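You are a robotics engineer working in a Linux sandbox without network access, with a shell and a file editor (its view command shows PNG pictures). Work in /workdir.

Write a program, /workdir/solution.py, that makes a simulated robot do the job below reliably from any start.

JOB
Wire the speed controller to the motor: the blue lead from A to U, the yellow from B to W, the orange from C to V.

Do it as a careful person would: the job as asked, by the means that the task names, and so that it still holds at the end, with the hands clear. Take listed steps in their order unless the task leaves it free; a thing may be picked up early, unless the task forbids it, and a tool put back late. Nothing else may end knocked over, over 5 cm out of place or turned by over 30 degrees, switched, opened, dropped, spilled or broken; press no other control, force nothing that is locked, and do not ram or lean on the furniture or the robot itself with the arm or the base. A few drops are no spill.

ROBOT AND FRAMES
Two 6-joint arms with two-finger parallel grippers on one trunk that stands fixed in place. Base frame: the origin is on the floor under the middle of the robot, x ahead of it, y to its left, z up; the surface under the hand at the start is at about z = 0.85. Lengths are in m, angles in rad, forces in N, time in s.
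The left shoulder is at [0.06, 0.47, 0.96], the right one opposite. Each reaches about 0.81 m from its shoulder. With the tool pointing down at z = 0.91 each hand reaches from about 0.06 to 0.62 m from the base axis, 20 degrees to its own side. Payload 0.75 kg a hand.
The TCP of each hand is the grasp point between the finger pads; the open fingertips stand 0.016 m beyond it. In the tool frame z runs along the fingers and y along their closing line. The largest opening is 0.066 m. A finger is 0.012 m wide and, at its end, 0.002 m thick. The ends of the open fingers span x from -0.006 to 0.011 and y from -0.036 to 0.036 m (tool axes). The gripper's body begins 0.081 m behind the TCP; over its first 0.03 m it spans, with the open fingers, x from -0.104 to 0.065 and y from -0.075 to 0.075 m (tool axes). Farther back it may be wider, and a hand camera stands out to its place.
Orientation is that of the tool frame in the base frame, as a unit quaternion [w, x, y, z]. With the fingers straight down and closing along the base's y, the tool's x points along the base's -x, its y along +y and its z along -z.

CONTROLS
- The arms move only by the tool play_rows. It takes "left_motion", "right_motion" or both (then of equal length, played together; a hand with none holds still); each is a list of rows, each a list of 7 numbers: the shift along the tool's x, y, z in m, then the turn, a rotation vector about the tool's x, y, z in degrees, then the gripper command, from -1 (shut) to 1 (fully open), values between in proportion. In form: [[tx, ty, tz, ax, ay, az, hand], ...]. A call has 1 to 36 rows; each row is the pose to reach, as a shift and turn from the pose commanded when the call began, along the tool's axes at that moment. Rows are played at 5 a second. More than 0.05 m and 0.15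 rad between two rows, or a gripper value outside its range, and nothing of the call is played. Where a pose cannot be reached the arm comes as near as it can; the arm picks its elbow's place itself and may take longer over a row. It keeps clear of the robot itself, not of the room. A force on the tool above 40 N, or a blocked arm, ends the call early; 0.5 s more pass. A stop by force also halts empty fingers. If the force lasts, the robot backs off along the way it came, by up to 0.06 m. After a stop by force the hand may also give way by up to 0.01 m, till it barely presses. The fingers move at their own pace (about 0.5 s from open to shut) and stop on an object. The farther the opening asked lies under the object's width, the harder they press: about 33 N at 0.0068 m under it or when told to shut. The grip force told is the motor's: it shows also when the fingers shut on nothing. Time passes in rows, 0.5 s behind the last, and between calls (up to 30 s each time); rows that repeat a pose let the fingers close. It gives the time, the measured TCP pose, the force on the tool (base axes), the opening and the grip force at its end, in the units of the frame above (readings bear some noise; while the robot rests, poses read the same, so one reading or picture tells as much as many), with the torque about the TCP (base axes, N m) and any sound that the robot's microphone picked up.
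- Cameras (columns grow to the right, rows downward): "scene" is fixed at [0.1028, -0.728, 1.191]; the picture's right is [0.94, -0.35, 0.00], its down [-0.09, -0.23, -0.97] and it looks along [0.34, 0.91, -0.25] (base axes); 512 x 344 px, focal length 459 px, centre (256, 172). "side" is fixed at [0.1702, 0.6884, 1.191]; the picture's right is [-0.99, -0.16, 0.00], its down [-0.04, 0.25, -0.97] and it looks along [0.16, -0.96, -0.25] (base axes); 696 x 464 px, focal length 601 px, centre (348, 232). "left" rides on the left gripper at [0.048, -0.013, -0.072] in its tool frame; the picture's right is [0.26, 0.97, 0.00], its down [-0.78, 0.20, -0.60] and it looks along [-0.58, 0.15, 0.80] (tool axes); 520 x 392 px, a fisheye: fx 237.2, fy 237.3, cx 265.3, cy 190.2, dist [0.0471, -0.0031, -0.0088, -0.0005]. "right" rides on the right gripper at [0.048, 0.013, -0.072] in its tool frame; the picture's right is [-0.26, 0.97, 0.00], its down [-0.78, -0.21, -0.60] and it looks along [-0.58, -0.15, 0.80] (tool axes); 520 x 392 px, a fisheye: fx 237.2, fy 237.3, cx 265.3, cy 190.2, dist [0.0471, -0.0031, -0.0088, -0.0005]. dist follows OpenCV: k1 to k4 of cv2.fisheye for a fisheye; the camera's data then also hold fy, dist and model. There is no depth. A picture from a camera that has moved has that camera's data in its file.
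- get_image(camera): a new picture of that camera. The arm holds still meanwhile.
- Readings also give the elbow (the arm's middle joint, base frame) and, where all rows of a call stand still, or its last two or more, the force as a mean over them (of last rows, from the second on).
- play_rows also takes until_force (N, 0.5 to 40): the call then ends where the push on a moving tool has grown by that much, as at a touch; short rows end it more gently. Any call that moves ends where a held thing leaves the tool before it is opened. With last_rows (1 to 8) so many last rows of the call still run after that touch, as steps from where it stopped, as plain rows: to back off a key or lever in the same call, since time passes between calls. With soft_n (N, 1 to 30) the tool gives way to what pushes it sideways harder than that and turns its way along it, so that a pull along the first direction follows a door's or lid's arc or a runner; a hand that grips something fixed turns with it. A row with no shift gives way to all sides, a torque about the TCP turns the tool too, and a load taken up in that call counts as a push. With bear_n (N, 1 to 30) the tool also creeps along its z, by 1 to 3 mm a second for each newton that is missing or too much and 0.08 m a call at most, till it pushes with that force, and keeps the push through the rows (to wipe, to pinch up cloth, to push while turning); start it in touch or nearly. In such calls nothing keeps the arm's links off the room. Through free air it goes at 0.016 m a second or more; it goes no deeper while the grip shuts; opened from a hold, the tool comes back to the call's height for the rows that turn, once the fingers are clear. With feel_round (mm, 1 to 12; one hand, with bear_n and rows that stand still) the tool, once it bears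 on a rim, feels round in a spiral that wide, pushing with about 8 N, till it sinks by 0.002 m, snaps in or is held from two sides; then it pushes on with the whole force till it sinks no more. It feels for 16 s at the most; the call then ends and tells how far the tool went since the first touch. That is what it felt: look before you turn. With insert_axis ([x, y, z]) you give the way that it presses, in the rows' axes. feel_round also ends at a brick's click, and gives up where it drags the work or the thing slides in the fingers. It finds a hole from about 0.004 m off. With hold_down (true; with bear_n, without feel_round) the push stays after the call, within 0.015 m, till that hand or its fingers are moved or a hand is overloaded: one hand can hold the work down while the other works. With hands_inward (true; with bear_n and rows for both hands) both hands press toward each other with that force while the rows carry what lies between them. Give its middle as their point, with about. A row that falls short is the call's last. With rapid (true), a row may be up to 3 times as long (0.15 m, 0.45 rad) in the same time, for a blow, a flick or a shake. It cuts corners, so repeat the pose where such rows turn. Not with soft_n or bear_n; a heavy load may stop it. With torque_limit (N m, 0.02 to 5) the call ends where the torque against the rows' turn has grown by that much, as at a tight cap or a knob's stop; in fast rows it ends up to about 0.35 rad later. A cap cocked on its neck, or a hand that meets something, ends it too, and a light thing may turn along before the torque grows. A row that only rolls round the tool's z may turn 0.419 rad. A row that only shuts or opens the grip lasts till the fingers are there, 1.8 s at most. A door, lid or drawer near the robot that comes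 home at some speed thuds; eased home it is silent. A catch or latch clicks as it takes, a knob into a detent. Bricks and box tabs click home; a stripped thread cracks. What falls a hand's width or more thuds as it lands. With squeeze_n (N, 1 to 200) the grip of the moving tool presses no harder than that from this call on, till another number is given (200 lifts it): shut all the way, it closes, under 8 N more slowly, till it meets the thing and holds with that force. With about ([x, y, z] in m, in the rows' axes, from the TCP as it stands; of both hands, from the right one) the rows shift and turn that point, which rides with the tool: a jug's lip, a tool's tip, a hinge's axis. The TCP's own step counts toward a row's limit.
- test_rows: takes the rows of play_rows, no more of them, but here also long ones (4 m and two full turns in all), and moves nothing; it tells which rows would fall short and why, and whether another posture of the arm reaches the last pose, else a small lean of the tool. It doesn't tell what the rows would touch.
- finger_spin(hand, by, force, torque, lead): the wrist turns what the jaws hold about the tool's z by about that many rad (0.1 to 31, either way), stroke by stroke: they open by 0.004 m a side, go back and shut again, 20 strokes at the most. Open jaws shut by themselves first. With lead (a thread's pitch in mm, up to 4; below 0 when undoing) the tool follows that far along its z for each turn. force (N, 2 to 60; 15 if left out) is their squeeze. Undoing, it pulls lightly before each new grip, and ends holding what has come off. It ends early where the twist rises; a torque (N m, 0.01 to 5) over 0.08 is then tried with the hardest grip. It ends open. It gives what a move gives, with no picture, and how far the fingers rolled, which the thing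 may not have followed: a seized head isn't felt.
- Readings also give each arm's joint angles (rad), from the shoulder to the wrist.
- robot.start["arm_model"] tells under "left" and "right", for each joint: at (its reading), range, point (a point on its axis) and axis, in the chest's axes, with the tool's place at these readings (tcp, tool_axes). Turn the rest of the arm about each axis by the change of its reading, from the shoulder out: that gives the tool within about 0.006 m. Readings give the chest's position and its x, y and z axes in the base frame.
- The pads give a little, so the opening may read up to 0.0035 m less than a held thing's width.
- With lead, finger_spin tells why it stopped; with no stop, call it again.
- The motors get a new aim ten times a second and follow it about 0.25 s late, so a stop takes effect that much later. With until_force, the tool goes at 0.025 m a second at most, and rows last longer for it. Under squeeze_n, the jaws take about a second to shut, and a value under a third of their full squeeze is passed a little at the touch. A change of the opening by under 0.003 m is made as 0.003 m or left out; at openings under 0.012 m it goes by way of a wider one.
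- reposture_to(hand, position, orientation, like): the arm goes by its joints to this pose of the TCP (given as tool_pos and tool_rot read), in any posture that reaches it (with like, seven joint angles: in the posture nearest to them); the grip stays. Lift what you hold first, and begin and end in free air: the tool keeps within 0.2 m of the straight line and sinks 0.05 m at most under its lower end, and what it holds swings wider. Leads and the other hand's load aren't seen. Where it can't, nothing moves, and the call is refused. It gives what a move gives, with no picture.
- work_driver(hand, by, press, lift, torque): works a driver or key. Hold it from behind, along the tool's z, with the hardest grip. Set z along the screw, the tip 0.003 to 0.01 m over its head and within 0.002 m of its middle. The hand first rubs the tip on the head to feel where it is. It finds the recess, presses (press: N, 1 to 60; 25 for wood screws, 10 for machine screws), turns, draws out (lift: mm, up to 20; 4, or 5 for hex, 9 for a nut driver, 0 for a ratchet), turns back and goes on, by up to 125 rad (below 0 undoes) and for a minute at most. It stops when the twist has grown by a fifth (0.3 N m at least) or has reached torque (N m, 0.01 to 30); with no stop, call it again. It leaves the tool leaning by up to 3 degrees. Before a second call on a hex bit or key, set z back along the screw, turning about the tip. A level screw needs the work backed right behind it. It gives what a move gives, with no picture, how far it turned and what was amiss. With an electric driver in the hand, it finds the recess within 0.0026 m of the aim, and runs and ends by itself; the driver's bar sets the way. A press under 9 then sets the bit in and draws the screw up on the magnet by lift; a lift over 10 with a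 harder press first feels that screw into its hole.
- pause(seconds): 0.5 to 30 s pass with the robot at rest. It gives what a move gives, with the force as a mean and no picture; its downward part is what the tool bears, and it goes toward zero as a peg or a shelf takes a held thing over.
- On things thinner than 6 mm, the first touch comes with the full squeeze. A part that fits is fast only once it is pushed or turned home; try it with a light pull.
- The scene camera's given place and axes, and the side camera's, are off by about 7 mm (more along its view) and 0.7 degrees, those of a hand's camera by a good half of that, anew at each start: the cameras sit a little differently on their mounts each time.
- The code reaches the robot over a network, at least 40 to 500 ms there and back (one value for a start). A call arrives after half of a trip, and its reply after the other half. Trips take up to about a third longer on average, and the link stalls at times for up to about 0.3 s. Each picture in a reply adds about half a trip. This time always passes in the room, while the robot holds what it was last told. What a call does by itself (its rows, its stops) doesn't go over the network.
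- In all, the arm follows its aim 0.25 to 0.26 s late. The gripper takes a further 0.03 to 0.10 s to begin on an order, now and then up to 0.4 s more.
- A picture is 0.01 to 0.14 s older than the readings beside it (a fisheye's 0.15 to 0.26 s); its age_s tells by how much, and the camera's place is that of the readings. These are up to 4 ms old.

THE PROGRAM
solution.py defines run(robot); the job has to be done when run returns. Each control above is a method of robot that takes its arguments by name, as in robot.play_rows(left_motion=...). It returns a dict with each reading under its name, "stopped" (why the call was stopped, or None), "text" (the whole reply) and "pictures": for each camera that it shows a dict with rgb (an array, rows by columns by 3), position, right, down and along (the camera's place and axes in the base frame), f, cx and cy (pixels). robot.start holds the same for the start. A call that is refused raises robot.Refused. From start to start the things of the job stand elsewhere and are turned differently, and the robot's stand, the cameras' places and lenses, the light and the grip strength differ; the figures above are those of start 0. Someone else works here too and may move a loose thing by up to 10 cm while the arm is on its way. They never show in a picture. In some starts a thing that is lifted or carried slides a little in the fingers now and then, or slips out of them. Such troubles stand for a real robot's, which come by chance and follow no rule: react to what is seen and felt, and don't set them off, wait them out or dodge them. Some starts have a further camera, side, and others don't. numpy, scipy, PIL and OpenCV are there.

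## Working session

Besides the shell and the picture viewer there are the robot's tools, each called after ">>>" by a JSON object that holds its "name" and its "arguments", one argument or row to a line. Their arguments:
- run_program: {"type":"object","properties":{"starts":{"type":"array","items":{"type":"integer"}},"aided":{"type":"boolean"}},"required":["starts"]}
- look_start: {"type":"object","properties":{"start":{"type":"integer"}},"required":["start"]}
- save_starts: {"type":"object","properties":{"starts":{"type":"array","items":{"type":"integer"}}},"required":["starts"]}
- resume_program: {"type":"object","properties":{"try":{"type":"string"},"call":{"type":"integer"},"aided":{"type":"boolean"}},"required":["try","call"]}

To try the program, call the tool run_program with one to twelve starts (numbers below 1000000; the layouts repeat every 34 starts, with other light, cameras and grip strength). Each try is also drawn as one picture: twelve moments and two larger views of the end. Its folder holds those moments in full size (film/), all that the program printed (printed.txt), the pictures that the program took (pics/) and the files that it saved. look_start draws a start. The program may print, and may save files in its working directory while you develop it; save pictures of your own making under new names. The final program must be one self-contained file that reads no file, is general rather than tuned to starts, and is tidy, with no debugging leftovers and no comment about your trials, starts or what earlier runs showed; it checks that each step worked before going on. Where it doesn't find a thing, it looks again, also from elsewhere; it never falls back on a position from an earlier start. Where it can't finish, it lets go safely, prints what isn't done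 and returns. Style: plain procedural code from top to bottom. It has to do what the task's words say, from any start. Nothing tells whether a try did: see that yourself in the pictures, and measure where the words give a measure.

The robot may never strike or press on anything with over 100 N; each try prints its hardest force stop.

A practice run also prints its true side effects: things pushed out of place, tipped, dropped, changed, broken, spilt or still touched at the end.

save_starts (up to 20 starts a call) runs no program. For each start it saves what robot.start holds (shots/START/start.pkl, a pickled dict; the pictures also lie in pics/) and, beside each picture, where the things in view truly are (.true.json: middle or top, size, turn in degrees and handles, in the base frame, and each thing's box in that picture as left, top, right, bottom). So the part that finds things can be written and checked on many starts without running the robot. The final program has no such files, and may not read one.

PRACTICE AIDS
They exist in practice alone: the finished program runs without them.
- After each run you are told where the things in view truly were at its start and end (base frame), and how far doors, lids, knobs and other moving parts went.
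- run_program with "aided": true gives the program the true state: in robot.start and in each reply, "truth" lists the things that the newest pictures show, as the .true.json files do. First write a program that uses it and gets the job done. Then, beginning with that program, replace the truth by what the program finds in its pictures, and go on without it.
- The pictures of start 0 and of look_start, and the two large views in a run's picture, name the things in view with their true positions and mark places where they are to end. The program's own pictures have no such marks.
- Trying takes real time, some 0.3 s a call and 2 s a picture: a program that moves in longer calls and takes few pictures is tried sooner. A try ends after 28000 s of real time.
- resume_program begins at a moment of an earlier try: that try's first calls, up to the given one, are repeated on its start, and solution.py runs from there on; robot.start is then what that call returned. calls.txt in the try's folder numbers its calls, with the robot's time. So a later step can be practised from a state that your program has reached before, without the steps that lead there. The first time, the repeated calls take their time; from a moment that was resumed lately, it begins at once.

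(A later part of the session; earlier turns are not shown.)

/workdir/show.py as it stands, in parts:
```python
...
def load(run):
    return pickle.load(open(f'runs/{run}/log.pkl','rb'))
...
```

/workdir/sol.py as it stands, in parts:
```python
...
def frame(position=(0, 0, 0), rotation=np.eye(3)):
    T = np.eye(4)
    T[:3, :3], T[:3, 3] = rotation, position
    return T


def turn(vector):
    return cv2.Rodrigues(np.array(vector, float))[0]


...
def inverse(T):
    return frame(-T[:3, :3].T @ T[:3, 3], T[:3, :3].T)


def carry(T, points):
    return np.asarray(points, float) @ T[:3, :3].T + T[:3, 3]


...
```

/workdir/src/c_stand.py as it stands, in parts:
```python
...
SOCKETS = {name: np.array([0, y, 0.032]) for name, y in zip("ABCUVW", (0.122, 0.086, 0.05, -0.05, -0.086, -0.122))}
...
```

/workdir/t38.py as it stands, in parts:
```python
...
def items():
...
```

View /workdir/runs/032_start279740/film.png

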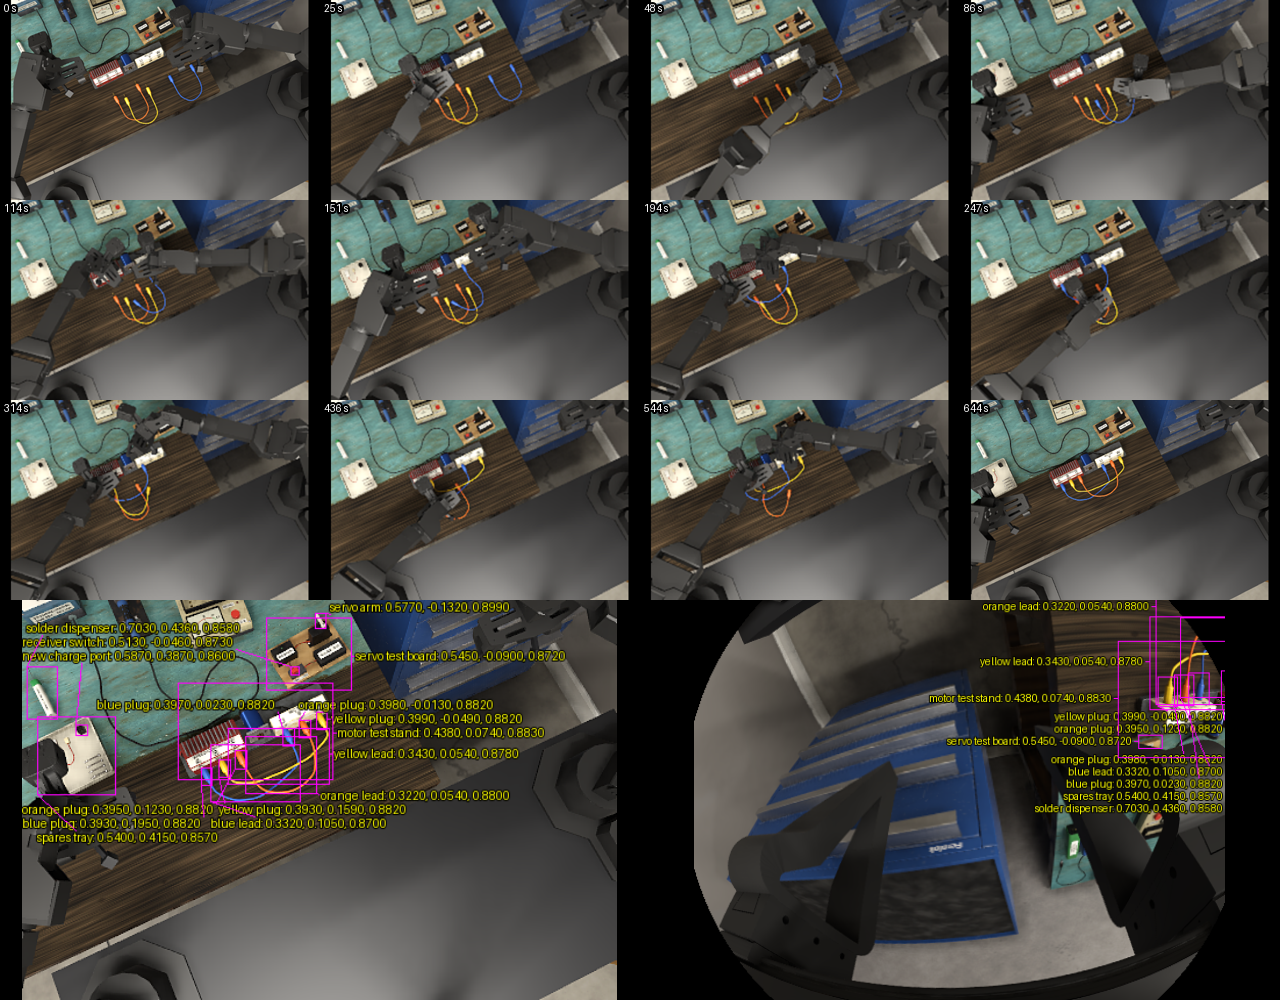

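>>> {"name": "run_program", "arguments": {
  "starts": [501001,668588,948744,227802,588544,270513,723568,337895,567010,15319,748258]
}}

```text
start 501001: the program ran to its end; ended at 594 s after 340 calls; force stops 0; side effects: none; picture: runs/033_start501001/film.png
truly, at the start (base frame, m): yellow lead middle [0.257, 0.176, 0.853]; yellow plug middle [0.326, 0.238, 0.856], turned -80.0 degrees; yellow plug middle [0.343, 0.143, 0.856], turned -80.0 degrees; orange lead middle [0.257, 0.038, 0.853]; orange plug middle [0.348, 0.056, 0.856], turned -110.0 degrees; orange plug middle [0.315, -0.034, 0.856], turned -110.0 degrees; blue lead middle [0.197, -0.131, 0.852]; blue plug middle [0.272, -0.077, 0.856], turned -85.0 degrees; blue plug middle [0.279, -0.173, 0.856], turned -85.0 degrees; motor test stand middle [0.432, 0.008, 0.883], turned -92.0 degrees; receiver switch middle [0.513, -0.046, 0.873], slid to 0.0 (shut 0.0, open 0.01); servo test board middle [0.545, -0.09, 0.872], turned -84.0 degrees; servo arm middle [0.577, -0.132, 0.899], turned to -0.0 degrees (shut -50.0, open 50.0); spares tray middle [0.54, 0.415, 0.857], turned -87.0 degrees; new charge port middle [0.587, 0.387, 0.86], turned -87.0 degrees; new battery plug middle [0.576, 0.448, 0.856], turned -90.0 degrees
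truly, at the end (base frame, m): yellow lead middle [0.338, -0.006, 0.876]; yellow plug middle [0.394, 0.095, 0.882], turned -91.0 degrees; yellow plug middle [0.386, -0.112, 0.882], turned -93.0 degrees; orange lead middle [0.316, -0.005, 0.875]; orange plug middle [0.393, 0.06, 0.882], turned -93.0 degrees; orange plug middle [0.387, -0.076, 0.882], turned -92.0 degrees; blue lead middle [0.326, 0.048, 0.869]; blue plug middle [0.395, 0.131, 0.882], turned -92.0 degrees; blue plug middle [0.389, -0.04, 0.882], turned -93.0 degrees; spares tray middle [0.54, 0.415, 0.857], turned -87.0 degrees; new battery plug middle [0.576, 0.448, 0.856], turned -90.0 degrees; motor test stand middle [0.432, 0.008, 0.883], turned -92.0 degrees; servo arm middle [0.577, -0.132, 0.899], turned to -0.0 degrees (shut -50.0, open 50.0); servo test board middle [0.545, -0.09, 0.872], turned -84.0 degrees; receiver switch middle [0.513, -0.046, 0.873], slid to 0.0 (shut 0.0, open 0.01); solder dispenser middle [0.703, 0.436, 0.858], turned 96.0 degrees
truly, parts that move: receiver switch slides from 0 (shut) to 10 (open) mm: 0 at the start, 0 to 0 on the way, 0 at the end; servo arm turns from -50 (shut) to 50 (open) degrees: -0 at the start, -0 to -0 on the way, -0 at the end; tester button slides from 0 (shut) to 3 (open) mm: -0 at the start, -0 to -0 on the way, -0 at the end
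All three leads are plugged in.

start 668588: the program ran to its end; ended at 607 s after 318 calls; force stops 0; side effects: none; picture: runs/033_start668588/film.png
truly, at the start (base frame, m): yellow lead middle [0.294, 0.245, 0.852]; yellow plug middle [0.379, 0.28, 0.856], turned -99.0 degrees; yellow plug middle [0.364, 0.185, 0.856], turned -99.0 degrees; orange lead middle [0.358, 0.052, 0.853]; orange plug middle [0.421, 0.119, 0.856], turned -74.0 degrees; orange plug middle [0.447, 0.027, 0.856], turned -74.0 degrees; blue lead middle [0.341, -0.068, 0.853]; blue plug middle [0.413, -0.011, 0.856], turned -83.0 degrees; blue plug middle [0.425, -0.106, 0.856], turned -83.0 degrees; motor test stand middle [0.537, 0.085, 0.883], turned -90.0 degrees; receiver switch middle [0.613, 0.004, 0.873], slid to 0.0 (shut 0.0, open 0.01); servo test board middle [0.645, -0.04, 0.872], turned -84.0 degrees; servo arm middle [0.677, -0.082, 0.899], turned to -0.0 degrees (shut -50.0, open 50.0)
truly, at the end (base frame, m): yellow lead middle [0.448, 0.071, 0.877]; yellow plug middle [0.505, 0.172, 0.882], turned -92.0 degrees; yellow plug middle [0.496, -0.035, 0.882], turned -93.0 degrees; orange lead middle [0.426, 0.072, 0.876]; orange plug middle [0.503, 0.136, 0.882], turned -92.0 degrees; orange plug middle [0.497, 0.0, 0.882], turned -93.0 degrees; blue lead middle [0.435, 0.126, 0.87]; blue plug middle [0.504, 0.208, 0.882], turned -92.0 degrees; blue plug middle [0.498, 0.036, 0.882], turned -93.0 degrees; motor test stand middle [0.543, 0.084, 0.883], turned -92.0 degrees; spares tray middle [0.64, 0.465, 0.857], turned -87.0 degrees; new battery lead middle [0.648, 0.482, 0.854]; new charge port middle [0.687, 0.437, 0.86], turned -87.0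 degrees
truly, parts that move: receiver switch slides from 0 (shut) to 10 (open) mm: 0 at the start, 0 to 0 on the way, 0 at the end; servo arm turns from -50 (shut) to 50 (open) degrees: -0 at the start, -0 to -0 on the way, -0 at the end; tester button slides from 0 (shut) to 3 (open) mm: -0 at the start, -0 to -0 on the way, -0 at the end
All three leads are plugged in.

start 948744: the program ran to its end; ended at 746 s after 371 calls; force stops 0; side effects: none; picture: runs/033_start948744/film.png
truly, at the start (base frame, m): yellow lead middle [0.389, 0.275, 0.853]; yellow plug middle [0.475, 0.31, 0.856], turned -99.0 degrees; yellow plug middle [0.459, 0.216, 0.856], turned -99.0 degrees; orange lead middle [0.307, 0.118, 0.853]; orange plug middle [0.38, 0.174, 0.856], turned -84.0 degrees; orange plug middle [0.39, 0.078, 0.856], turned -84.0 degrees; blue lead middle [0.299, -0.091, 0.853]; blue plug middle [0.389, -0.071, 0.856], turned -109.0 degrees; blue plug middle [0.358, -0.162, 0.856], turned -109.0 degrees; motor test stand middle [0.477, 0.008, 0.883], turned -91.0 degrees; receiver switch middle [0.563, -0.046, 0.873], slid to 0.0 (shut 0.0, open 0.01); servo test board middle [0.595, -0.09, 0.872], turned -84.0 degrees; servo arm middle [0.627, -0.132, 0.899], turned to -0.0 degrees (shut -50.0, open 50.0); cover screw middle [0.538, 0.387, 0.854], turned 3.0 degrees; cover screw middle [0.549, 0.388, 0.854], turned 3.0 degrees; cover screw middle [0.561, 0.388, 0.854], turned 3.0 degrees
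truly, at the end (base frame, m): yellow lead middle [0.383, -0.008, 0.876]; yellow plug middle [0.437, 0.094, 0.882], turned -90.0 degrees; yellow plug middle [0.433, -0.113, 0.882], turned -92.0 degrees; orange lead middle [0.36, -0.007, 0.878]; orange plug middle [0.436, 0.059, 0.882], turned -91.0 degrees; orange plug middle [0.433, -0.077, 0.882], turned -91.0 degrees; blue lead middle [0.371, 0.046, 0.87]; blue plug middle [0.438, 0.131, 0.882], turned -91.0 degrees; blue plug middle [0.435, -0.041, 0.882], turned -91.0 degrees; cover screw middle [0.538, 0.387, 0.854], turned 3.0 degrees; cover screw middle [0.549, 0.388, 0.854], turned 3.0 degrees; cover screw middle [0.561, 0.388, 0.854], turned 3.0 degrees; cover screw middle [0.573, 0.389, 0.854], turned 3.0 degrees; spares tray middle [0.59, 0.415, 0.857], turned -87.0 degrees; new battery lead middle [0.598, 0.432, 0.854]; new charge port middle [0.637, 0.387, 0.86], turned -87.0 degrees
truly, parts that move: receiver switch slides from 0 (shut) to 10 (open) mm: 0 at the start, 0 to 0 on the way, 0 at the end; servo arm turns from -50 (shut) to 50 (open) degrees: -0 at the start, -0 to -0 on the way, -0 at the end; tester button slides from 0 (shut) to 3 (open) mm: -0 at the start, -0 to -0 on the way, -0 at the end
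All three leads are plugged in.

start 227802: the program ran to its end; ended at 738 s after 338 calls; force stops 0; side effects: none; picture: runs/033_start227802/film.png
truly, at the start (base frame, m): yellow lead middle [0.348, 0.212, 0.853]; yellow plug middle [0.408, 0.281, 0.856], turned -73.0 degrees; yellow plug middle [0.437, 0.189, 0.856], turned -73.0 degrees; orange lead middle [0.333, 0.087, 0.853]; orange plug middle [0.407, 0.142, 0.856], turned -85.0 degrees; orange plug middle [0.416, 0.047, 0.856], turned -85.0 degrees; blue lead middle [0.362, -0.056, 0.853]; blue plug middle [0.439, -0.004, 0.856], turned -87.0 degrees; blue plug middle [0.444, -0.1, 0.856], turned -87.0 degrees; motor test stand middle [0.529, 0.078, 0.883], turned -92.0 degrees; receiver switch middle [0.613, 0.004, 0.873], slid to 0.0 (shut 0.0, open 0.01); servo test board middle [0.645, -0.04, 0.872], turned -84.0 degrees; servo arm middle [0.677, -0.082, 0.899], turned to -0.0 degrees (shut -50.0, open 50.0)
truly, at the end (base frame, m): yellow lead middle [0.435, 0.065, 0.877]; yellow plug middle [0.492, 0.165, 0.882], turned -91.0 degrees; yellow plug middle [0.483, -0.042, 0.882], turned -93.0 degrees; orange lead middle [0.413, 0.065, 0.876]; orange plug middle [0.491, 0.13, 0.882], turned -92.0 degrees; orange plug middle [0.484, -0.007, 0.882], turned -92.0 degrees; blue lead middle [0.423, 0.119, 0.87]; blue plug middle [0.494, 0.201, 0.882], turned -92.0 degrees; blue plug middle [0.485, 0.03, 0.882], turned -93.0 degrees; motor test stand middle [0.53, 0.078, 0.883], turned -92.0 degrees; cover screw middle [0.599, 0.438, 0.854], turned 3.0 degrees; cover screw middle [0.611, 0.438, 0.854], turned 3.0 degrees; cover screw middle [0.623, 0.439, 0.854],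 turned 3.0 degrees; spares tray middle [0.64, 0.465, 0.857], turned -87.0 degrees; new battery lead middle [0.648, 0.482, 0.854]; new charge port middle [0.687, 0.437, 0.86], turned -87.0 degrees
truly, parts that move: receiver switch slides from 0 (shut) to 10 (open) mm: 0 at the start, 0 to 0 on the way, 0 at the end; servo arm turns from -50 (shut) to 50 (open) degrees: -0 at the start, -0 to -0 on the way, -0 at the end; tester button slides from 0 (shut) to 3 (open) mm: -0 at the start, -0 to -0 on the way, -0 at the end
All three leads are plugged in.

start 588544: the program ran to its end; ended at 740 s after 397 calls; force stops 0; side effects: none; picture: runs/033_start588544/film.png
truly, at the start (base frame, m): yellow lead middle [0.307, 0.106, 0.853]; yellow plug middle [0.379, 0.163, 0.856], turned -83.0 degrees; yellow plug middle [0.391, 0.068, 0.856], turned -83.0 degrees; orange lead middle [0.344, -0.028, 0.853]; orange plug middle [0.426, 0.015, 0.856], turned -94.0 degrees; orange plug middle [0.419, -0.081, 0.856], turned -94.0 degrees; blue lead middle [0.31, -0.148, 0.853]; blue plug middle [0.396, -0.114, 0.856], turned -99.0 degrees; blue plug middle [0.38, -0.209, 0.856], turned -99.0 degrees; motor test stand middle [0.528, -0.034, 0.883], turned -89.0 degrees; receiver switch middle [0.613, -0.096, 0.873], slid to 0.0 (shut 0.0, open 0.01); servo test board middle [0.645, -0.14, 0.872], turned -84.0 degrees; servo arm middle [0.677, -0.182, 0.899], turned to -0.0 degrees (shut -50.0, open 50.0)
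truly, at the end (base frame, m): yellow lead middle [0.435, -0.053, 0.877]; yellow plug middle [0.485, 0.051, 0.882], turned -88.0 degrees; yellow plug middle [0.489, -0.157, 0.882], turned -90.0 degrees; orange lead middle [0.413, -0.054, 0.876]; orange plug middle [0.485, 0.015, 0.882], turned -89.0 degrees; orange plug middle [0.489, -0.121, 0.882], turned -89.0 degrees; blue lead middle [0.42, -0.001, 0.87]; blue plug middle [0.484, 0.087, 0.882], turned -88.0 degrees; blue plug middle [0.488, -0.085, 0.882], turned -89.0 degrees; cover screw middle [0.599, 0.338, 0.854], turned 3.0 degrees; spares tray middle [0.64, 0.365, 0.857], turned -87.0 degrees; motor test stand middle [0.528, -0.034, 0.883], turned -89.0 degrees; servo arm middle [0.677, -0.182, 0.899], turned to -0.0 degrees (shut -50.0, open 50.0); receiver switch middle [0.613, -0.096, 0.873], slid to 0.0 (shut 0.0, open 0.01); new battery plug middle [0.676, 0.398, 0.856], turned -90.0 degrees; servo test board middle [0.645, -0.14, 0.872], turned -84.0 degrees
truly, parts that move: receiver switch slides from 0 (shut) to 10 (open) mm: 0 at the start, 0 to 0 on the way, 0 at the end; servo arm turns from -50 (shut) to 50 (open) degrees: -0 at the start, -0 to -0 on the way, -0 at the end; tester button slides from 0 (shut) to 3 (open) mm: -0 at the start, -0 to -0 on the way, -0 at the end
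All three leads are plugged in.

start 270513: the program ran to its end; ended at 577 s after 309 calls; force stops 0; side effects: none; picture: runs/033_start270513/film.png
truly, at the start (base frame, m): yellow lead middle [0.304, 0.218, 0.853]; yellow plug middle [0.394, 0.235, 0.856], turned -111.0 degrees; yellow plug middle [0.36, 0.145, 0.856], turned -111.0 degrees; orange lead middle [0.306, 0.057, 0.853]; orange plug middle [0.395, 0.082, 0.856], turned -106.0 degrees; orange plug middle [0.369, -0.01, 0.856], turned -106.0 degrees; blue lead middle [0.306, -0.113, 0.853]; blue plug middle [0.379, -0.055, 0.856], turned -83.0 degrees; blue plug middle [0.391, -0.151, 0.856], turned -83.0 degrees; motor test stand middle [0.478, 0.034, 0.883], turned -89.0 degrees; receiver switch middle [0.563, -0.046, 0.873], slid to 0.0 (shut 0.0, open 0.01); servo test board middle [0.595, -0.09, 0.872], turned -84.0 degrees; servo arm middle [0.627, -0.132, 0.899], turned to -0.0 degrees (shut -50.0, open 50.0)
truly, at the end (base frame, m): yellow lead middle [0.384, 0.016, 0.877]; yellow plug middle [0.435, 0.12, 0.882], turned -89.0 degrees; yellow plug middle [0.437, -0.088, 0.882], turned -90.0 degrees; orange lead middle [0.362, 0.016, 0.876]; orange plug middle [0.436, 0.084, 0.882], turned -89.0 degrees; orange plug middle [0.437, -0.052, 0.882], turned -90.0 degrees; blue lead middle [0.371, 0.068, 0.869]; blue plug middle [0.435, 0.156, 0.882], turned -89.0 degrees; blue plug middle [0.437, -0.016, 0.882], turned -90.0 degrees; spares tray middle [0.59, 0.415, 0.857], turned -87.0 degrees; new battery lead middle [0.598, 0.432, 0.854]; motor test stand middle [0.478, 0.034, 0.883], turned -89.0 degrees; new charge port middle [0.637, 0.387, 0.86],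 turned -87.0 degrees; new battery plug middle [0.626, 0.448, 0.856], turned -90.0 degrees; servo arm middle [0.627, -0.132, 0.899], turned to -0.0 degrees (shut -50.0, open 50.0); servo test board middle [0.595, -0.09, 0.872], turned -84.0 degrees
truly, parts that move: receiver switch slides from 0 (shut) to 10 (open) mm: 0 at the start, 0 to 0 on the way, 0 at the end; servo arm turns from -50 (shut) to 50 (open) degrees: -0 at the start, -0 to -0 on the way, -0 at the end; tester button slides from 0 (shut) to 3 (open) mm: -0 at the start, -0 to -0 on the way, -0 at the end
All three leads are plugged in.

start 723568: the program ran to its end; ended at 617 s after 323 calls; force stops 0; side effects: none; picture: runs/033_start723568/film.png
truly, at the start (base frame, m): yellow lead middle [0.387, 0.154, 0.853]; yellow plug middle [0.476, 0.18, 0.856], turned -106.0 degrees; yellow plug middle [0.45, 0.087, 0.856], turned -106.0 degrees; orange lead middle [0.339, -0.095, 0.853]; orange plug middle [0.406, -0.032, 0.856], turned -78.0 degrees; orange plug middle [0.426, -0.126, 0.856], turned -78.0 degrees; blue lead middle [0.407, -0.262, 0.853]; blue plug middle [0.457, -0.184, 0.856], turned -64.0 degrees; blue plug middle [0.499, -0.271, 0.856], turned -64.0 degrees; motor test stand middle [0.537, -0.065, 0.883], turned -90.0 degrees; receiver switch middle [0.613, -0.146, 0.873], slid to 0.0 (shut 0.0, open 0.01); servo test board middle [0.645, -0.19, 0.872], turned -84.0 degrees; servo arm middle [0.677, -0.232, 0.899], turned to -0.0 degrees (shut -50.0, open 50.0)
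truly, at the end (base frame, m): yellow lead middle [0.442, -0.083, 0.877]; yellow plug middle [0.494, 0.021, 0.882], turned -89.0 degrees; yellow plug middle [0.494, -0.187, 0.882], turned -91.0 degrees; orange lead middle [0.421, -0.083, 0.88]; orange plug middle [0.495, -0.015, 0.882], turned -90.0 degrees; orange plug middle [0.495, -0.151, 0.882], turned -90.0 degrees; blue lead middle [0.429, -0.029, 0.869]; blue plug middle [0.495, 0.057, 0.882], turned -90.0 degrees; blue plug middle [0.494, -0.115, 0.882], turned -90.0 degrees; cover screw middle [0.599, 0.288, 0.854], turned 3.0 degrees; cover screw middle [0.611, 0.288, 0.854], turned 3.0 degrees; spares tray middle [0.64, 0.315, 0.857], turned -87.0 degrees; new battery lead middle [0.648, 0.332, 0.854]; receiver switch middle [0.613, -0.146, 0.873], slid to 0.0 (shut 0.0, open 0.01); motor test stand middle [0.537, -0.065, 0.883], turned -90.0 degrees; servo arm middle [0.677, -0.232, 0.899], turned to -0.0 degrees (shut -50.0, open 50.0)
truly, parts that move: receiver switch slides from 0 (shut) to 10 (open) mm: 0 at the start, 0 to 0 on the way, 0 at the end; servo arm turns from -50 (shut) to 50 (open) degrees: -0 at the start, -0 to -0 on the way, -0 at the end; tester button slides from 0 (shut) to 3 (open) mm: -0 at the start, -0 to -0 on the way, -0 at the end
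All three leads are plugged in.

start 337895: the program ran to its end; ended at 592 s after 306 calls; force stops 0; side effects: none; picture: runs/033_start337895/film.png
truly, at the start (base frame, m): yellow lead middle [0.299, 0.135, 0.853]; yellow plug middle [0.364, 0.2, 0.856], turned -77.0 degrees; yellow plug middle [0.386, 0.106, 0.856], turned -77.0 degrees; orange lead middle [0.288, -0.063, 0.853]; orange plug middle [0.329, 0.02, 0.856], turned -58.0 degrees; orange plug middle [0.38, -0.062, 0.856], turned -58.0 degrees; blue lead middle [0.32, -0.156, 0.853]; blue plug middle [0.401, -0.112, 0.856], turned -93.0 degrees; blue plug middle [0.396, -0.208, 0.856], turned -93.0 degrees; motor test stand middle [0.478, 0.019, 0.883], turned -89.0 degrees; receiver switch middle [0.563, -0.096, 0.873], slid to 0.0 (shut 0.0, open 0.01); servo test board middle [0.595, -0.14, 0.872], turned -84.0 degrees; servo arm middle [0.627, -0.182, 0.899], turned to -0.0 degrees (shut -50.0, open 50.0); cover screw middle [0.537, 0.337, 0.854], turned 3.0 degrees; cover screw middle [0.549, 0.338, 0.854], turned 3.0 degrees; cover screw middle [0.561, 0.338, 0.854], turned 3.0 degrees
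truly, at the end (base frame, m): yellow lead middle [0.385, 0.0, 0.876]; yellow plug middle [0.435, 0.103, 0.882], turned -88.0 degrees; yellow plug middle [0.44, -0.104, 0.882], turned -89.0 degrees; orange lead middle [0.362, -0.002, 0.876]; orange plug middle [0.435, 0.068, 0.882], turned -89.0 degrees; orange plug middle [0.439, -0.068, 0.882], turned -89.0 degrees; blue lead middle [0.37, 0.052, 0.87]; blue plug middle [0.433, 0.14, 0.882], turned -88.0 degrees; blue plug middle [0.438, -0.032, 0.882], turned -89.0 degrees; cover screw middle [0.537, 0.337, 0.854], turned 3.0 degrees; cover screw middle [0.549, 0.338, 0.854], turned 3.0 degrees; cover screw middle [0.561, 0.338, 0.854], turned 3.0 degrees; cover screw middle [0.573, 0.339, 0.854], turned 3.0 degrees; spares tray middle [0.59, 0.365, 0.857], turned -87.0 degrees; new battery lead middle [0.598, 0.382, 0.854]; motor test stand middle [0.478, 0.019, 0.883], turned -89.0 degrees
truly, parts that move: receiver switch slides from 0 (shut) to 10 (open) mm: 0 at the start, 0 to 0 on the way, 0 at the end; servo arm turns from -50 (shut) to 50 (open) degrees: -0 at the start, -0 to -0 on the way, -0 at the end; tester button slides from 0 (shut) to 3 (open) mm: -0 at the start, -0 to -0 on the way, -0 at the end
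All three leads are plugged in.

start 567010: the program ran to its end; ended at 595 s after 339 calls; force stops 0; side effects: none; picture: runs/033_start567010/film.png
truly, at the start (base frame, m): yellow lead middle [0.296, 0.167, 0.853]; yellow plug middle [0.338, 0.249, 0.856], turned -59.0 degrees; yellow plug middle [0.388, 0.166, 0.856], turned -59.0 degrees; orange lead middle [0.314, 0.004, 0.853]; orange plug middle [0.378, 0.072, 0.856], turned -75.0 degrees; orange plug middle [0.403, -0.021, 0.856], turned -75.0 degrees; blue lead middle [0.264, -0.115, 0.853]; blue plug middle [0.334, -0.056, 0.856], turned -81.0 degrees; blue plug middle [0.349, -0.151, 0.856], turned -81.0 degrees; motor test stand middle [0.487, 0.035, 0.883], turned -90.0 degrees; receiver switch middle [0.563, -0.046, 0.873], slid to 0.0 (shut 0.0, open 0.01); cover screw middle [0.538, 0.387, 0.854], turned 3.0 degrees; cover screw middle [0.549, 0.388, 0.854], turned 3.0 degrees; servo test board middle [0.595, -0.09, 0.872], turned -84.0 degrees; cover screw middle [0.561, 0.388, 0.854], turned 3.0 degrees; servo arm middle [0.627, -0.132, 0.899], turned to -0.0 degrees (shut -50.0, open 50.0)
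truly, at the end (base frame, m): yellow lead middle [0.393, 0.018, 0.877]; yellow plug middle [0.445, 0.121, 0.882], turned -89.0 degrees; yellow plug middle [0.445, -0.087, 0.882], turned -90.0 degrees; orange lead middle [0.371, 0.017, 0.876]; orange plug middle [0.445, 0.085, 0.882], turned -90.0 degrees; orange plug middle [0.445, -0.051, 0.882], turned -90.0 degrees; blue lead middle [0.379, 0.071, 0.87]; blue plug middle [0.445, 0.157, 0.882], turned -90.0 degrees; blue plug middle [0.445, -0.015, 0.882], turned -90.0 degrees; cover screw middle [0.538, 0.387, 0.854], turned 3.0 degrees; cover screw middle [0.549, 0.388, 0.854], turned 3.0 degrees; cover screw middle [0.561, 0.388, 0.854], turned 3.0 degrees; cover screw middle [0.573, 0.389, 0.854], turned 3.0 degrees; spares tray middle [0.59, 0.415, 0.857], turned -87.0 degrees; motor test stand middle [0.487, 0.035, 0.883], turned -90.0 degrees; new battery plug middle [0.626, 0.448, 0.856], turned -90.0 degrees
truly, parts that move: receiver switch slides from 0 (shut) to 10 (open) mm: 0 at the start, 0 to 0 on the way, 0 at the end; servo arm turns from -50 (shut) to 50 (open) degrees: -0 at the start, -0 to -0 on the way, -0 at the end; tester button slides from 0 (shut) to 3 (open) mm: -0 at the start, -0 to -0 on the way, -0 at the end
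All three leads are plugged in.

start 15319: the program ran to its end; ended at 614 s after 332 calls; force stops 0; side effects: none; picture: runs/033_start15319/film.png
truly, at the start (base frame, m): yellow lead middle [0.32, 0.228, 0.853]; yellow plug middle [0.395, 0.282, 0.856], turned -86.0 degrees; yellow plug middle [0.402, 0.186, 0.856], turned -86.0 degrees; orange lead middle [0.298, 0.07, 0.853]; orange plug middle [0.376, 0.119, 0.856], turned -89.0 degrees; orange plug middle [0.377, 0.023, 0.856], turned -89.0 degrees; blue lead middle [0.32, -0.059, 0.853]; blue plug middle [0.402, -0.016, 0.856], turned -93.0 degrees; blue plug middle [0.396, -0.112, 0.856], turned -93.0 degrees; motor test stand middle [0.481, 0.093, 0.883], turned -91.0 degrees; receiver switch middle [0.563, 0.004, 0.873], slid to 0.0 (shut 0.0, open 0.01); servo test board middle [0.595, -0.04, 0.872], turned -84.0 degrees; servo arm middle [0.627, -0.082, 0.899], turned to -0.0 degrees (shut -50.0, open 50.0); cover screw middle [0.538, 0.437, 0.854], turned 3.0 degrees; cover screw middle [0.549, 0.438, 0.854], turned 3.0 degrees; cover screw middle [0.561, 0.438, 0.854], turned 3.0 degrees
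truly, at the end (base frame, m): yellow lead middle [0.388, 0.078, 0.877]; yellow plug middle [0.443, 0.179, 0.882], turned -90.0 degrees; yellow plug middle [0.438, -0.028, 0.882], turned -92.0 degrees; orange lead middle [0.366, 0.078, 0.877]; orange plug middle [0.442, 0.144, 0.882], turned -91.0 degrees; orange plug middle [0.438, 0.008, 0.882], turned -92.0 degrees; blue lead middle [0.377, 0.13, 0.871]; blue plug middle [0.443, 0.215, 0.882], turned -91.0 degrees; blue plug middle [0.44, 0.044, 0.882], turned -92.0 degrees; cover screw middle [0.538, 0.437, 0.854], turned 3.0 degrees; motor test stand middle [0.483, 0.093, 0.883], turned -91.0 degrees; cover screw middle [0.549, 0.438, 0.854], turned 3.0 degrees; cover screw middle [0.561, 0.438, 0.854], turned 3.0 degrees; cover screw middle [0.573, 0.439, 0.854], turned 3.0 degrees; spares tray middle [0.59, 0.465, 0.857], turned -87.0 degrees; new battery lead middle [0.598, 0.482, 0.854]
truly, parts that move: receiver switch slides from 0 (shut) to 10 (open) mm: 0 at the start, 0 to 0 on the way, 0 at the end; servo arm turns from -50 (shut) to 50 (open) degrees: -0 at the start, -0 to -0 on the way, -0 at the end; tester button slides from 0 (shut) to 3 (open) mm: -0 at the start, -0 to -0 on the way, -0 at the end
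All three leads are plugged in.

start 748258: the program ran to its end; ended at 670 s after 332 calls; force stops 0; side effects: none; picture: runs/033_start748258/film.png
truly, at the start (base frame, m): yellow lead middle [0.241, 0.105, 0.853]; yellow plug middle [0.303, 0.173, 0.856], turned -74.0 degrees; yellow plug middle [0.33, 0.081, 0.856], turned -74.0 degrees; orange lead middle [0.257, -0.058, 0.853]; orange plug middle [0.327, 0.001, 0.856], turned -81.0 degrees; orange plug middle [0.342, -0.094, 0.856], turned -81.0 degrees; blue lead middle [0.24, -0.191, 0.853]; blue plug middle [0.314, -0.136, 0.856], turned -85.0 degrees; blue plug middle [0.323, -0.232, 0.856], turned -85.0 degrees; motor test stand middle [0.434, -0.047, 0.883], turned -90.0 degrees; servo arm middle [0.577, -0.182, 0.899], turned to -0.0 degrees (shut -50.0, open 50.0); servo test board middle [0.545, -0.14, 0.872], turned -84.0 degrees; cover screw middle [0.487, 0.337, 0.854], turned 3.0 degrees; cover screw middle [0.499, 0.338, 0.854], turned 3.0 degrees; cover screw middle [0.511, 0.338, 0.854], turned 3.0 degrees; cover screw middle [0.523, 0.339, 0.854], turned 3.0 degrees
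truly, at the end (base frame, m): yellow lead middle [0.34, -0.064, 0.876]; yellow plug middle [0.393, 0.039, 0.882], turned -90.0 degrees; yellow plug middle [0.391, -0.169, 0.882], turned -91.0 degrees; orange lead middle [0.318, -0.064, 0.875]; orange plug middle [0.393, 0.003, 0.882], turned -90.0 degrees; orange plug middle [0.391, -0.133, 0.882], turned -91.0 degrees; blue lead middle [0.328, -0.012, 0.868]; blue plug middle [0.393, 0.075, 0.882], turned -90.0 degrees; blue plug middle [0.392, -0.097, 0.882], turned -91.0 degrees; spares tray middle [0.54, 0.365, 0.857], turned -87.0 degrees; new battery plug middle [0.576, 0.398, 0.856], turned -90.0 degrees; new charge port middle [0.587, 0.337, 0.86], turned -87.0 degrees; servo arm middle [0.577, -0.182, 0.899], turned to -0.0 degrees (shut -50.0, open 50.0); servo test board middle [0.545, -0.14, 0.872], turned -84.0 degrees; receiver switch middle [0.513, -0.096, 0.873], slid to 0.0 (shut 0.0, open 0.01); motor test stand middle [0.434, -0.047, 0.883], turned -90.0 degrees
truly, parts that move: servo arm turns from -50 (shut) to 50 (open) degrees: -0 at the start, -0 to -0 on the way, -0 at the end; receiver switch slides from 0 (shut) to 10 (open) mm: 0 at the start, 0 to 0 on the way, 0 at the end; tester button slides from 0 (shut) to 3 (open) mm: -0 at the start, -0 to -0 on the way, -0 at the end
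All three leads are plugged in.
```

```bash
cd /workdir && python3 - <<'EOF'
import pickle,numpy as np
D=pickle.load(open('runs/030_start284/log.pkl','rb'))
for t in D['looks'][-1]['truth']:
    if 'plug' in t['name'] and 'new' not in t['name'] or 'stand' in t['name']: print({k:v for k,v in t.items() if k!='box'})
EOF
grep -n "push\|insert\|gap\|SURVEY\|press" runs/030_start284/trace.txt | cut -c1-170; grep -l SHOVE runs/*/trace.txt; ls *.md *.txt 2>/dev/null
```

```text
{'name': 'yellow plug', 'centre': [0.504, 0.172, 0.882], 'size': [0.012, 0.012, 0.049], 'yaw': -91.0, 'tilt': 90, 'foot_top_z': [0.875, 0.888]}
{'name': 'yellow plug', 'centre': [0.496, -0.036, 0.882], 'size': [0.012, 0.012, 0.049], 'yaw': -93.0, 'tilt': 90, 'foot_top_z': [0.875, 0.889]}
{'name': 'orange plug', 'centre': [0.502, 0.136, 0.882], 'size': [0.012, 0.012, 0.049], 'yaw': -92.0, 'tilt': 89, 'foot_top_z': [0.874, 0.89]}
{'name': 'orange plug', 'centre': [0.497, 0.0, 0.882], 'size': [0.012, 0.012, 0.049], 'yaw': -92.0, 'tilt': 90, 'foot_top_z': [0.874, 0.89]}
{'name': 'blue plug', 'centre': [0.504, 0.208, 0.882], 'size': [0.012, 0.012, 0.049], 'yaw': -92.0, 'tilt': 90, 'foot_top_z': [0.875, 0.889]}
{'name': 'blue plug', 'centre': [0.499, 0.036, 0.882], 'size': [0.012, 0.012, 0.049], 'yaw': -93.0, 'tilt': 90, 'foot_top_z': [0.874, 0.89]}
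{'name': 'motor test stand', 'centre': [0.542, 0.084, 0.883], 'size': [0.31, 0.066, 0.067], 'yaw': -92.0, 'tilt': 0, 'foot_top_z': [0.85, 0.917]}
5:[24 p8 37s] SURVEY  stand [503.1  93.2   5.2]
9:[43 p15 70s] SURVEY  stand [503.8  94.9  24.5]
12:[57 p21 90s]   insert U 0.35 (0.04, -1.3, 0.26, 0.0)
13:[64 p23 104s]       press True [14.  -6.9 24.6] [10.3 39.3 59.2]
15:[70 p25 121s]       push False 5.1F-9,-3,-3 7.8F-16,-6,-2 helper [-0.6  0.1  0.4]
16:[73 p26 130s]       push True 2.2F-19,-7,-1 7.1F-17,-2,-5 helper [-0.7  0.  -0.2]
18:[83 p28 147s] SURVEY U stand [502.9  87.3  16.8]
21:[94 p33 164s]   insert A -0.1 (-0.04, 0.87, 0.6, 0.0)
22:[101 p35 178s]       press True [10.5  6.4 22.4] [ 13.1 -38.9  57.5]
24:[107 p37 193s]       push False 4.2F-4,-1,-7 7.5F-11,0,-5 helper [-0.5  0.   0.1]
25:[111 p38 206s]       push True 2.3F-15,0,-6 7.9F-14,-1,-8 15.9F-16,-3,-10 helper [-0.2 -1.  -0.1]
27:[121 p40 221s] SURVEY UA stand [505.8  88.1 -21.4]
31:[143 p48 256s] SURVEY UA stand [508.9  87.5 -22.5]
34:[155 p53 274s]   insert B -0.1 (-0.04, 0.87, 0.6, 0.0)
35:[162 p55 290s]       press True [12.6  7.4 26.4] [ 13.8 -39.   57.6]
37:[168 p57 306s]       push False 4.2F-7,0,-4 8.1F-12,0,-4 helper [-0.2  0.1 -0. ]
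38:[170 p58 310s]       push True 2.7F-15,2,-3 helper [-0.1 -0.1 -0.1]
40:[180 p60 326s] SURVEY UAB stand [509.5  88.9 -24.7]
43:[195 p66 346s]   insert W 0.22 (-0.04, -1.3, 0.6, 0.0)
44:[202 p68 362s]       press True [12.5 -5.8 29.3] [ 12.1 -39.5  57.5]
46:[208 p70 378s]       push False 5.4F-6,-1,-3 8.1F-12,-3,-6 helper [-0.4  0.   0. ]
47:[210 p71 382s]       push True 4.1F-12,1,-7 helper [-0.3  0.1 -0.1]
49:[220 p73 401s] SURVEY UABW stand [509.   87.9 -28.1]
53:[231 p78 419s]   insert V 0.35 (-0.04, -1.3, 0.6, -0.26)
54:[238 p80 432s]       press True [14.8 -6.6 24.4] [ 11.3 -38.3  57.2]
56:[244 p82 448s]       push False 5.2F-9,-3,-2 8.2F-14,-2,-4 helper [-0.4  0.1 -0. ]
57:[247 p83 457s]       push True 1.8F-19,-6,-2 6.4F-18,-1,-5 helper [-0.3 -0.  -0.1]
59:[257 p85 476s] SURVEY UABWV stand [509.5  87.  -29.2]
62:[276 p94 509s]   insert C -0.35 (-0.04, 0.87, 0.6, 0.0)
63:[283 p96 525s]       press True [13.8  9.1 23.3] [ 11.1 -41.3  57.9]
65:[289 p98 540s]       push False 5.2F-5,-1,-4 7.6F-10,0,-4 helper [-1.4  0.3  0.1]
66:[291 p99 545s]       push True 4.7F-13,-1,-6 helper [-0.7  0.1  0. ]
68:[301 p101 561s] SURVEY UABWVC stand [508.4  88.7 -31.2]
runs/021_start22/trace.txt
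runs/022_start11/trace.txt
runs/022_start9/trace.txt
runs/023_start2/trace.txt
runs/027_start8012/trace.txt
runs/028_start49/trace.txt
runs/029_start161/trace.txt
t1.txt
trace.txt
```

```bash
cd /workdir && cat > gaps.py <<'EOF'
import pickle,glob,sys,numpy as np,sol
rows=[]
for d in sorted(sum([glob.glob('runs/'+p+'*') for p in sys.argv[1:]],[])):
    try: D=pickle.load(open(d+'/log.pkl','rb'))
    except Exception: continue
    H={}
    for L in D['looks']:
        T=L['truth'] or []
        st=[t for t in T if t['name']=='motor test stand']
        if not st or L['by']!='look_from': continue
        st=st[0]; S=sol.frame(np.array(st['centre'])*[1,1,0]+[0,0,0.85],sol.turn(np.radians(st['yaw']+90)*sol.Z))@sol.frame(-0.032*sol.X)
        G={}
        for n,col in L['plugged'].items():
            P=[sol.carry(sol.inverse(S),t['centre'])-sol.SOCKETS[n] for t in T if t['name']==col+' plug']
            P=[p for p in P if abs(p[1])<0.006 and abs(p[2])<0.004]
            if P: H.setdefault(n,[]).append(-1000*P[0][0]-9.8)
    if len(H)==6:
        y=np.array([sol.SOCKETS[n][1] for n in 'ABCUVW']); g=np.array([H[n][-1] for n in 'ABCUVW']); g0=np.array([H[n][0] for n in 'ABCUVW'])
        best=min(((np.abs(np.minimum(g-a-b*y,0))*3+np.maximum(g-a-b*y,0)).sum(),a,b) for a in np.arange(-.7,.71,.1) for b in np.arange(-8.7,8.8,.5))
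        r=g-best[1]-best[2]*y; rows.append((d[5:],r,g0,g))
R=np.array([r[1] for r in rows]); print(len(R),'mean',R.mean(0).round(2),'hist',np.histogram(R,[-9,-.75,-.25,.25,.75,1.25,1.75,2.25,9])[0])
for n,r,g0,g in rows:
    if r.max()>1.2: print(n,r.round(1),'first',g0.round(1),'last',g.round(1))
EOF
python3 gaps.py 024 025 026 027 028 029 030 031; for f in runs/023_start2 runs/028_start49 runs/029_start161; do echo $f; grep -B6 -A5 SHOVE $f/trace.txt | cut -c1-150; done
```

```text
55 mean [0.25 0.39 0.29 0.27 0.4  0.29] hist [  0   2 194  82  32  16   4   0]
024_start19 [ 1.4 -0.   0.5  1.3 -0.2  0.4] first [ 1.3 -0.3  0.1  0.3 -1.3 -0.9] last [ 1.3 -0.3  0.1  0.3 -1.3 -0.9]
024_start21 [ 0.8 -0.   1.2  0.   0.2  0.4] first [ 0.3 -0.3  1.1  0.3  0.7  1.1] last [ 0.3 -0.3  1.1  0.3  0.7  1.1]
024_start29 [-0.   0.2  1.4 -0.2  0.   0.2] first [-0.1 -0.8  1.5 -0.   0.2  0.5] last [-0.1  0.2  1.5 -0.   0.2  0.5]
025_start22 [ 0.  -0.   0.9  1.5  0.5  0.4] first [ 1.1  0.7  1.3  2.   1.2 -0.7] last [-1.1 -0.8  0.5  2.   1.2  1.5]
025_start32 [-0.   0.1  0.3  0.7  1.9  0. ] first [0.2 0.2 0.2 0.2 0.2 0.2] last [ 0.2  0.2  0.2  0.2  1.2 -0.8]
026_start1003 [ 0.   1.5 -0.   0.1  0.6  0. ] first [ 1.   2.2  0.5 -0.   0.2 -0.5] last [ 1.   2.2  0.5 -0.   0.2 -0.5]
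026_start4049 [ 0.   0.8  1.5  0.5  1.3 -0. ] first [ 0.1  0.7  1.3  0.1  0.7 -0.7] last [ 0.1  0.7  1.3  0.1  0.7 -0.7]
026_start42 [-0.   0.3  1.6 -0.2  0.1  0.4] first [-0.7 -0.3  1.1 -0.7 -0.3  0.1] last [-0.7 -0.3  1.1 -0.7 -0.3  0.1]
026_start83 [ 0.  0.  0. -0.  1.  2.] first [0.2 0.2 0.2 0.2 1.2 2.2] last [0.2 0.2 0.2 0.2 1.2 2.2]
027_start50 [-0.   0.4  1.8  0.2  0.6  0. ] first [-0.7  0.7  2.1  0.2  0.7  0.1] last [0.3 0.7 2.1 0.3 0.7 0.1]
028_start110 [-0.1  1.3  1.7  0.1  0.5 -0.1] first [-0.7  0.7  1.1 -0.7 -0.3 -0.9] last [-0.7  0.7  1.1 -0.7 -0.3 -0.9]
028_start144 [ 0.   0.5  0.1 -0.2  1.3  0.8] first [ 0.3  0.7  0.1 -0.7  0.7  0.1] last [ 0.3  0.7  0.1 -0.7  0.7  0.1]
028_start56 [ 0.   2.  -0.1  0.5  0.5  0.4] first [ 1.1  2.7 -0.5  1.   1.2  1.5] last [-1.1  1.2 -0.5  1.   1.2  1.5]
028_start90 [ 0.  -0.   0.9  0.5  0.5  1.4] first [-1.1 -0.8  0.5  1.   1.2  2.5] last [-1.1 -0.8  0.5  1.   1.2  2.5]
029_start161 [ 0.   1.6  0.2 -0.   0.5  0.1] first [-1.   0.8 -0.4  0.1  1.   0.8] last [-1.   0.8 -0.4  0.1  1.   0.8]
030_start284 [ 1.3 -0.   0.7  0.   0.7  0.4] first [ 0.5 -0.8 -0.   0.2  0.2 -0. ] last [ 0.5 -0.8 -0.  -0.5  0.2 -0. ]
030_start292 [ 0.4  0.  -0.3  0.9  0.6  1.2] first [-0.8 -0.8 -0.8  1.2  1.2  2.2] last [-0.8 -0.8 -0.8  1.2  1.2  2.2]
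031_start399 [ 0.   0.5 -0.1  0.1  1.6  0. ] first [-0.9 -0.3 -0.7  0.1  1.7  0.3] last [-0.9 -0.3 -0.7  0.1  1.7  0.3]
031_start433 [ 0.   0.5 -0.1  1.1  1.6  0. ] first [-0.9 -0.3 -0.7  1.1  1.7  0.3] last [-0.9 -0.3 -0.7  1.1  1.7  0.3]
runs/023_start2
[253 p83 484s]       push False 4.2F-9,-3,-4 9.2F-10,-1,-3 helper [-0.1 -0.1  0. ]
[257 p84 495s]    !! play_rows stopped in row 5 (right hand): the arm was blocked (hand on something outside); the commanded pose is now the measured 
[257 p84 495s]       push False 2.3F-15,-2,-5 4.7F-20,-4,-7 3.9F1,3,6 helper [ 0.1 -0.2 -0. ]
[262 p84 503s]     NOT SEATED
[269 p87 518s]       gap W 4.0 close
[269 p87 518s] SURVEY UAB stand [497.9  73.5 -35.4] {'W': np.float64(0.004003514767995153)}
[269 p87 518s]   SHOVE W
[277 p89 533s]       press True [ 6.4 -2.8 21.4] [ 10.9 -39.2  58.1]
[282 p91 539s]       shut on 0.0047
[283 p91 544s]       push True 5.9F-18,-5,0 helper [-0.   0.1 -0.2]
[292 p93 562s] SURVEY UABW stand [498.1  73.5 -35.4]
[300 p97 577s]    orange (-91,59,5 8d) (-73,-34,8 9d) EXTRA VIEWS 6
runs/028_start49
[109 p38 188s]       tip [2.8 0.2 0.3] [ 3.3  0.  -0.4] sh 0.94 41 [-6.4  5.2  0.7]
[111 p38 196s]       push False 3.7F-7,0,-5 6.5F-12,1,-5 helper [-0.6 -0.5 -0.2]
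[115 p39 208s]       push False 1.3F-16,2,-4 5.5F-16,0,-8 14.1F-14,-4,-14 helper [ 0.1 -0.9  0.2]
[121 p39 217s]     NOT SEATED
[128 p42 229s]       gap A 2.8 close
[128 p42 229s] SURVEY U stand [456.7 129.1 -53.7] {'A': np.float64(0.0027805290613917566)}
[128 p42 229s]   SHOVE A
[136 p44 243s]       press True [13.   9.8 25.8] [ 11.5 -37.6  58.3]
[143 p46 256s]       push True 2.9F-17,2,-4 10.5F-15,-2,-10 helper [-0.3 -0.8 -0.2]
[152 p48 270s]       gap U nan 
[152 p48 270s] SURVEY UA stand [455.5 127.2 -60.4]
[152 p48 270s]    yellow (-94,109,8 10d) (-80,13,8 7d)
runs/029_start161
[179 p58 357s]     NOT SEATED
[186 p61 370s]       unreg l 0.19/128 s0
[186 p61 370s]       STAND JUMP [ 11.4  10.3 -20.8]
[186 p61 370s]       gap A 9.2 close
[186 p61 370s]       gap U nan 
[186 p61 370s] SURVEY U stand [520.6  70.1 -88.4] {'A': np.float64(0.009249627650374515)}
[186 p61 370s]   SHOVE A
[194 p63 388s]       press False [-0.9 -1.4  1.1] [-18.5 -32.6  46. ]
[203 p66 406s]       gap A 9.1 close
[203 p66 406s]       gap U nan 
[203 p66 406s] SURVEY U stand [517.2  68.3 -94.1] {'A': np.float64(0.00914152384225525)}
[203 p66 406s]   SHOVE A
[211 p68 422s]       press False [10.1  4.8 14.8] [  8.2 -39.9  59.3]
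[221 p71 442s]       gap A 9.1 close
[221 p71 442s] SURVEY U stand [516.6  68.3 -94.7] {'A': np.float64(0.009126776870353015)}
[221 p71 442s]   SHOVE A
[229 p73 457s]       press True [ 6.5  0.8 17.1] [ 13.3 -39.3  58.9]
[234 p75 463s]       shut on 0.005
[237 p75 476s]       push False 3.8F-15,2,1 11.8F-16,1,-6 21.2F-15,-2,-9 helper [-0.2 -0.6  0.2]
[249 p78 500s]       unreg l 0.30/125 s0
[249 p78 500s]       STAND JUMP [  9.3   1.9 -13.9]
[249 p78 500s]       gap A 3.7 close
[249 p78 500s] SURVEY U stand [ 527.7   69.7 -159.1] {'A': np.float64(0.003711739729970076)}
[249 p78 500s]   SHOVE A
[257 p80 517s]       press True [ 5.2 -0.8 16.7] [ 10.8 -36.5  58.9]
[262 p82 523s]       shut on 0.0047
[263 p82 527s]       push True 3.1F-16,0,-4 helper [0.1 0.1 0.1]
[272 p84 546s] SURVEY UA stand [ 523.5   68.7 -158.1]
[272 p84 546s]    yellow (-163,193,8 31d) (-116,109,8 31d)
```

```bash
cd /workdir && cat resume.py; tail -12 runs/031_start399/trace.txt | cut -c1-160; for r in 026_start83:W 028_start56:B 027_start50:C 025_start32:V 026_start42:C 028_start110:C 028_start90:W 031_start433:V 030_start284:A; do echo $r; grep -A9 "insert ${r#*:}" runs/${r%:*}/trace.txt | grep push | cut -c1-120; done
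```

```text
"""resume.py RUN CALL: writes solution.py that goes on from the survey logged at that call"""
import sys
run,call=sys.argv[1],int(sys.argv[2])
open('/workdir/solution.py','w').write(f'''import sys,pickle
sys.path.insert(0,'/workdir')
import rec, sol
def go(robot):
    cell=[c for c in pickle.load(open('/workdir/runs/{run}/log.pkl','rb'))['cells'] if c[0]=={call}][0][3]
    cell['robot']=robot; cell.setdefault('checked',set()); cell.setdefault('partings',0); {sys.argv[3] if len(sys.argv)>3 else 'pass'}
    rec.LIMIT=robot.start['time']+{sys.argv[4] if len(sys.argv)>4 else 400}
    rec.D['start']['pictures']=pickle.load(open('/workdir/runs/{run}/log.pkl','rb'))['start']['pictures']
    sol.wire(cell)
def run(robot): rec.main(robot,go)
''')
[276 p93 552s]     seated
[280 p95 561s] SURVEY UABWC stand [504.1  49.   25.8]
[280 p95 561s]    orange (-92,-120,8 -55d)
[280 p95 561s]   pick r (-92,-120,8 -55d) (0.26, 0.0) run-up 0
[294 p101 582s]   insert V 0.35 (-0.04, -1.3, 0.6, -0.26)
[301 p103 600s]       press True [12.8 -6.3 24.9] [ 12.3 -40.6  57.1]
[305 p105 607s]       tip [ 2.   1.1 -1.3] [0.8 0.5 0.4] sh 0.58 76 [-5.8 -5.2 -2.7]
[307 p105 617s]       push False 5.0F-7,-1,-3 9.0F-9,0,-6 helper [-0.5 -0.   0. ]
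[310 p106 626s]       push True 2.4F-16,-3,-3 5.8F-18,0,-6 helper [-0.3  0.1 -0.1]
[316 p106 637s]     seated
[320 p108 645s] SURVEY UABWCV stand [503.5  48.2  21.6]
[322 p108 653s] real 990 cpu 74
026_start83:W
[221 p72 420s]       push False 0.9F-13,-7,-2 1.4F-17,-8,-1 helper [-0.1  0.3 -0.2]
[232 p76 441s]       push False 5.2F-7,-2,-3 7.6F-11,-2,-6 helper [-0.2 -0.1 -0. ]
[234 p77 446s]       push True 3.5F-14,-1,-8 helper [-0.1 -0.  -0. ]
028_start56:B
[165 p56 327s]       push False 4.4F-5,-2,-7 6.6F-11,0,-5 helper [-0.2  0.  -0. ]
[167 p57 331s]       push True 3.4F-13,0,-6 helper [-0.1  0.   0. ]
027_start50:C
[337 p107 748s]       push False 4.5F-5,0,-5 6.9F-12,1,-3 helper [-0.4 -0.  -0. ]
[339 p108 753s]       push True 2.8F-15,1,-3 helper [-0.3 -0.1  0.2]
025_start32:V
[284 p91 570s]       push True 6.0F-9,-3,-3 10.9F-12,-3,-3 helper [ 0.1 -0.1 -0.1]
[284 p91 570s]       push True helper [0. 0. 0.]
026_start42:C
[319 p104 596s]       push True 8.1F-3,-3,-6 13.6F-9,-2,-5 helper [-0.7  0.1 -0. ]
[319 p104 596s]       push True helper [0. 0. 0.]
028_start110:C
[334 p113 718s]       push False 4.5F-8,2,-2 7.0F-14,4,-2 helper [-0.2 -0.   0. ]
[336 p114 723s]       push True 3.0F-15,3,-4 helper [-0.1 -0.   0. ]
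028_start90:W
[199 p67 369s]       push False 5.0F-6,-1,-5 9.4F-9,0,-7 helper [-0.1 -0.2 -0. ]
[202 p68 377s]       push True 2.1F-16,-3,-3 6.4F-19,-3,-5 helper [ 0.2 -0.  -0.1]
031_start433:V
[340 p117 678s]       push False 4.2F-5,1,-5 7.3F-12,-1,-6 helper [-0.3 -0.   0. ]
[342 p118 683s]       push True 3.6F-15,-1,-6 helper [-0.3 -0.1  0. ]
030_start284:A
[107 p37 193s]       push False 4.2F-4,-1,-7 7.5F-11,0,-5 helper [-0.5  0.   0.1]
[111 p38 206s]       push True 2.3F-15,0,-6 7.9F-14,-1,-8 15.9F-16,-3,-10 helper [-0.2 -1.  -0.1]
```

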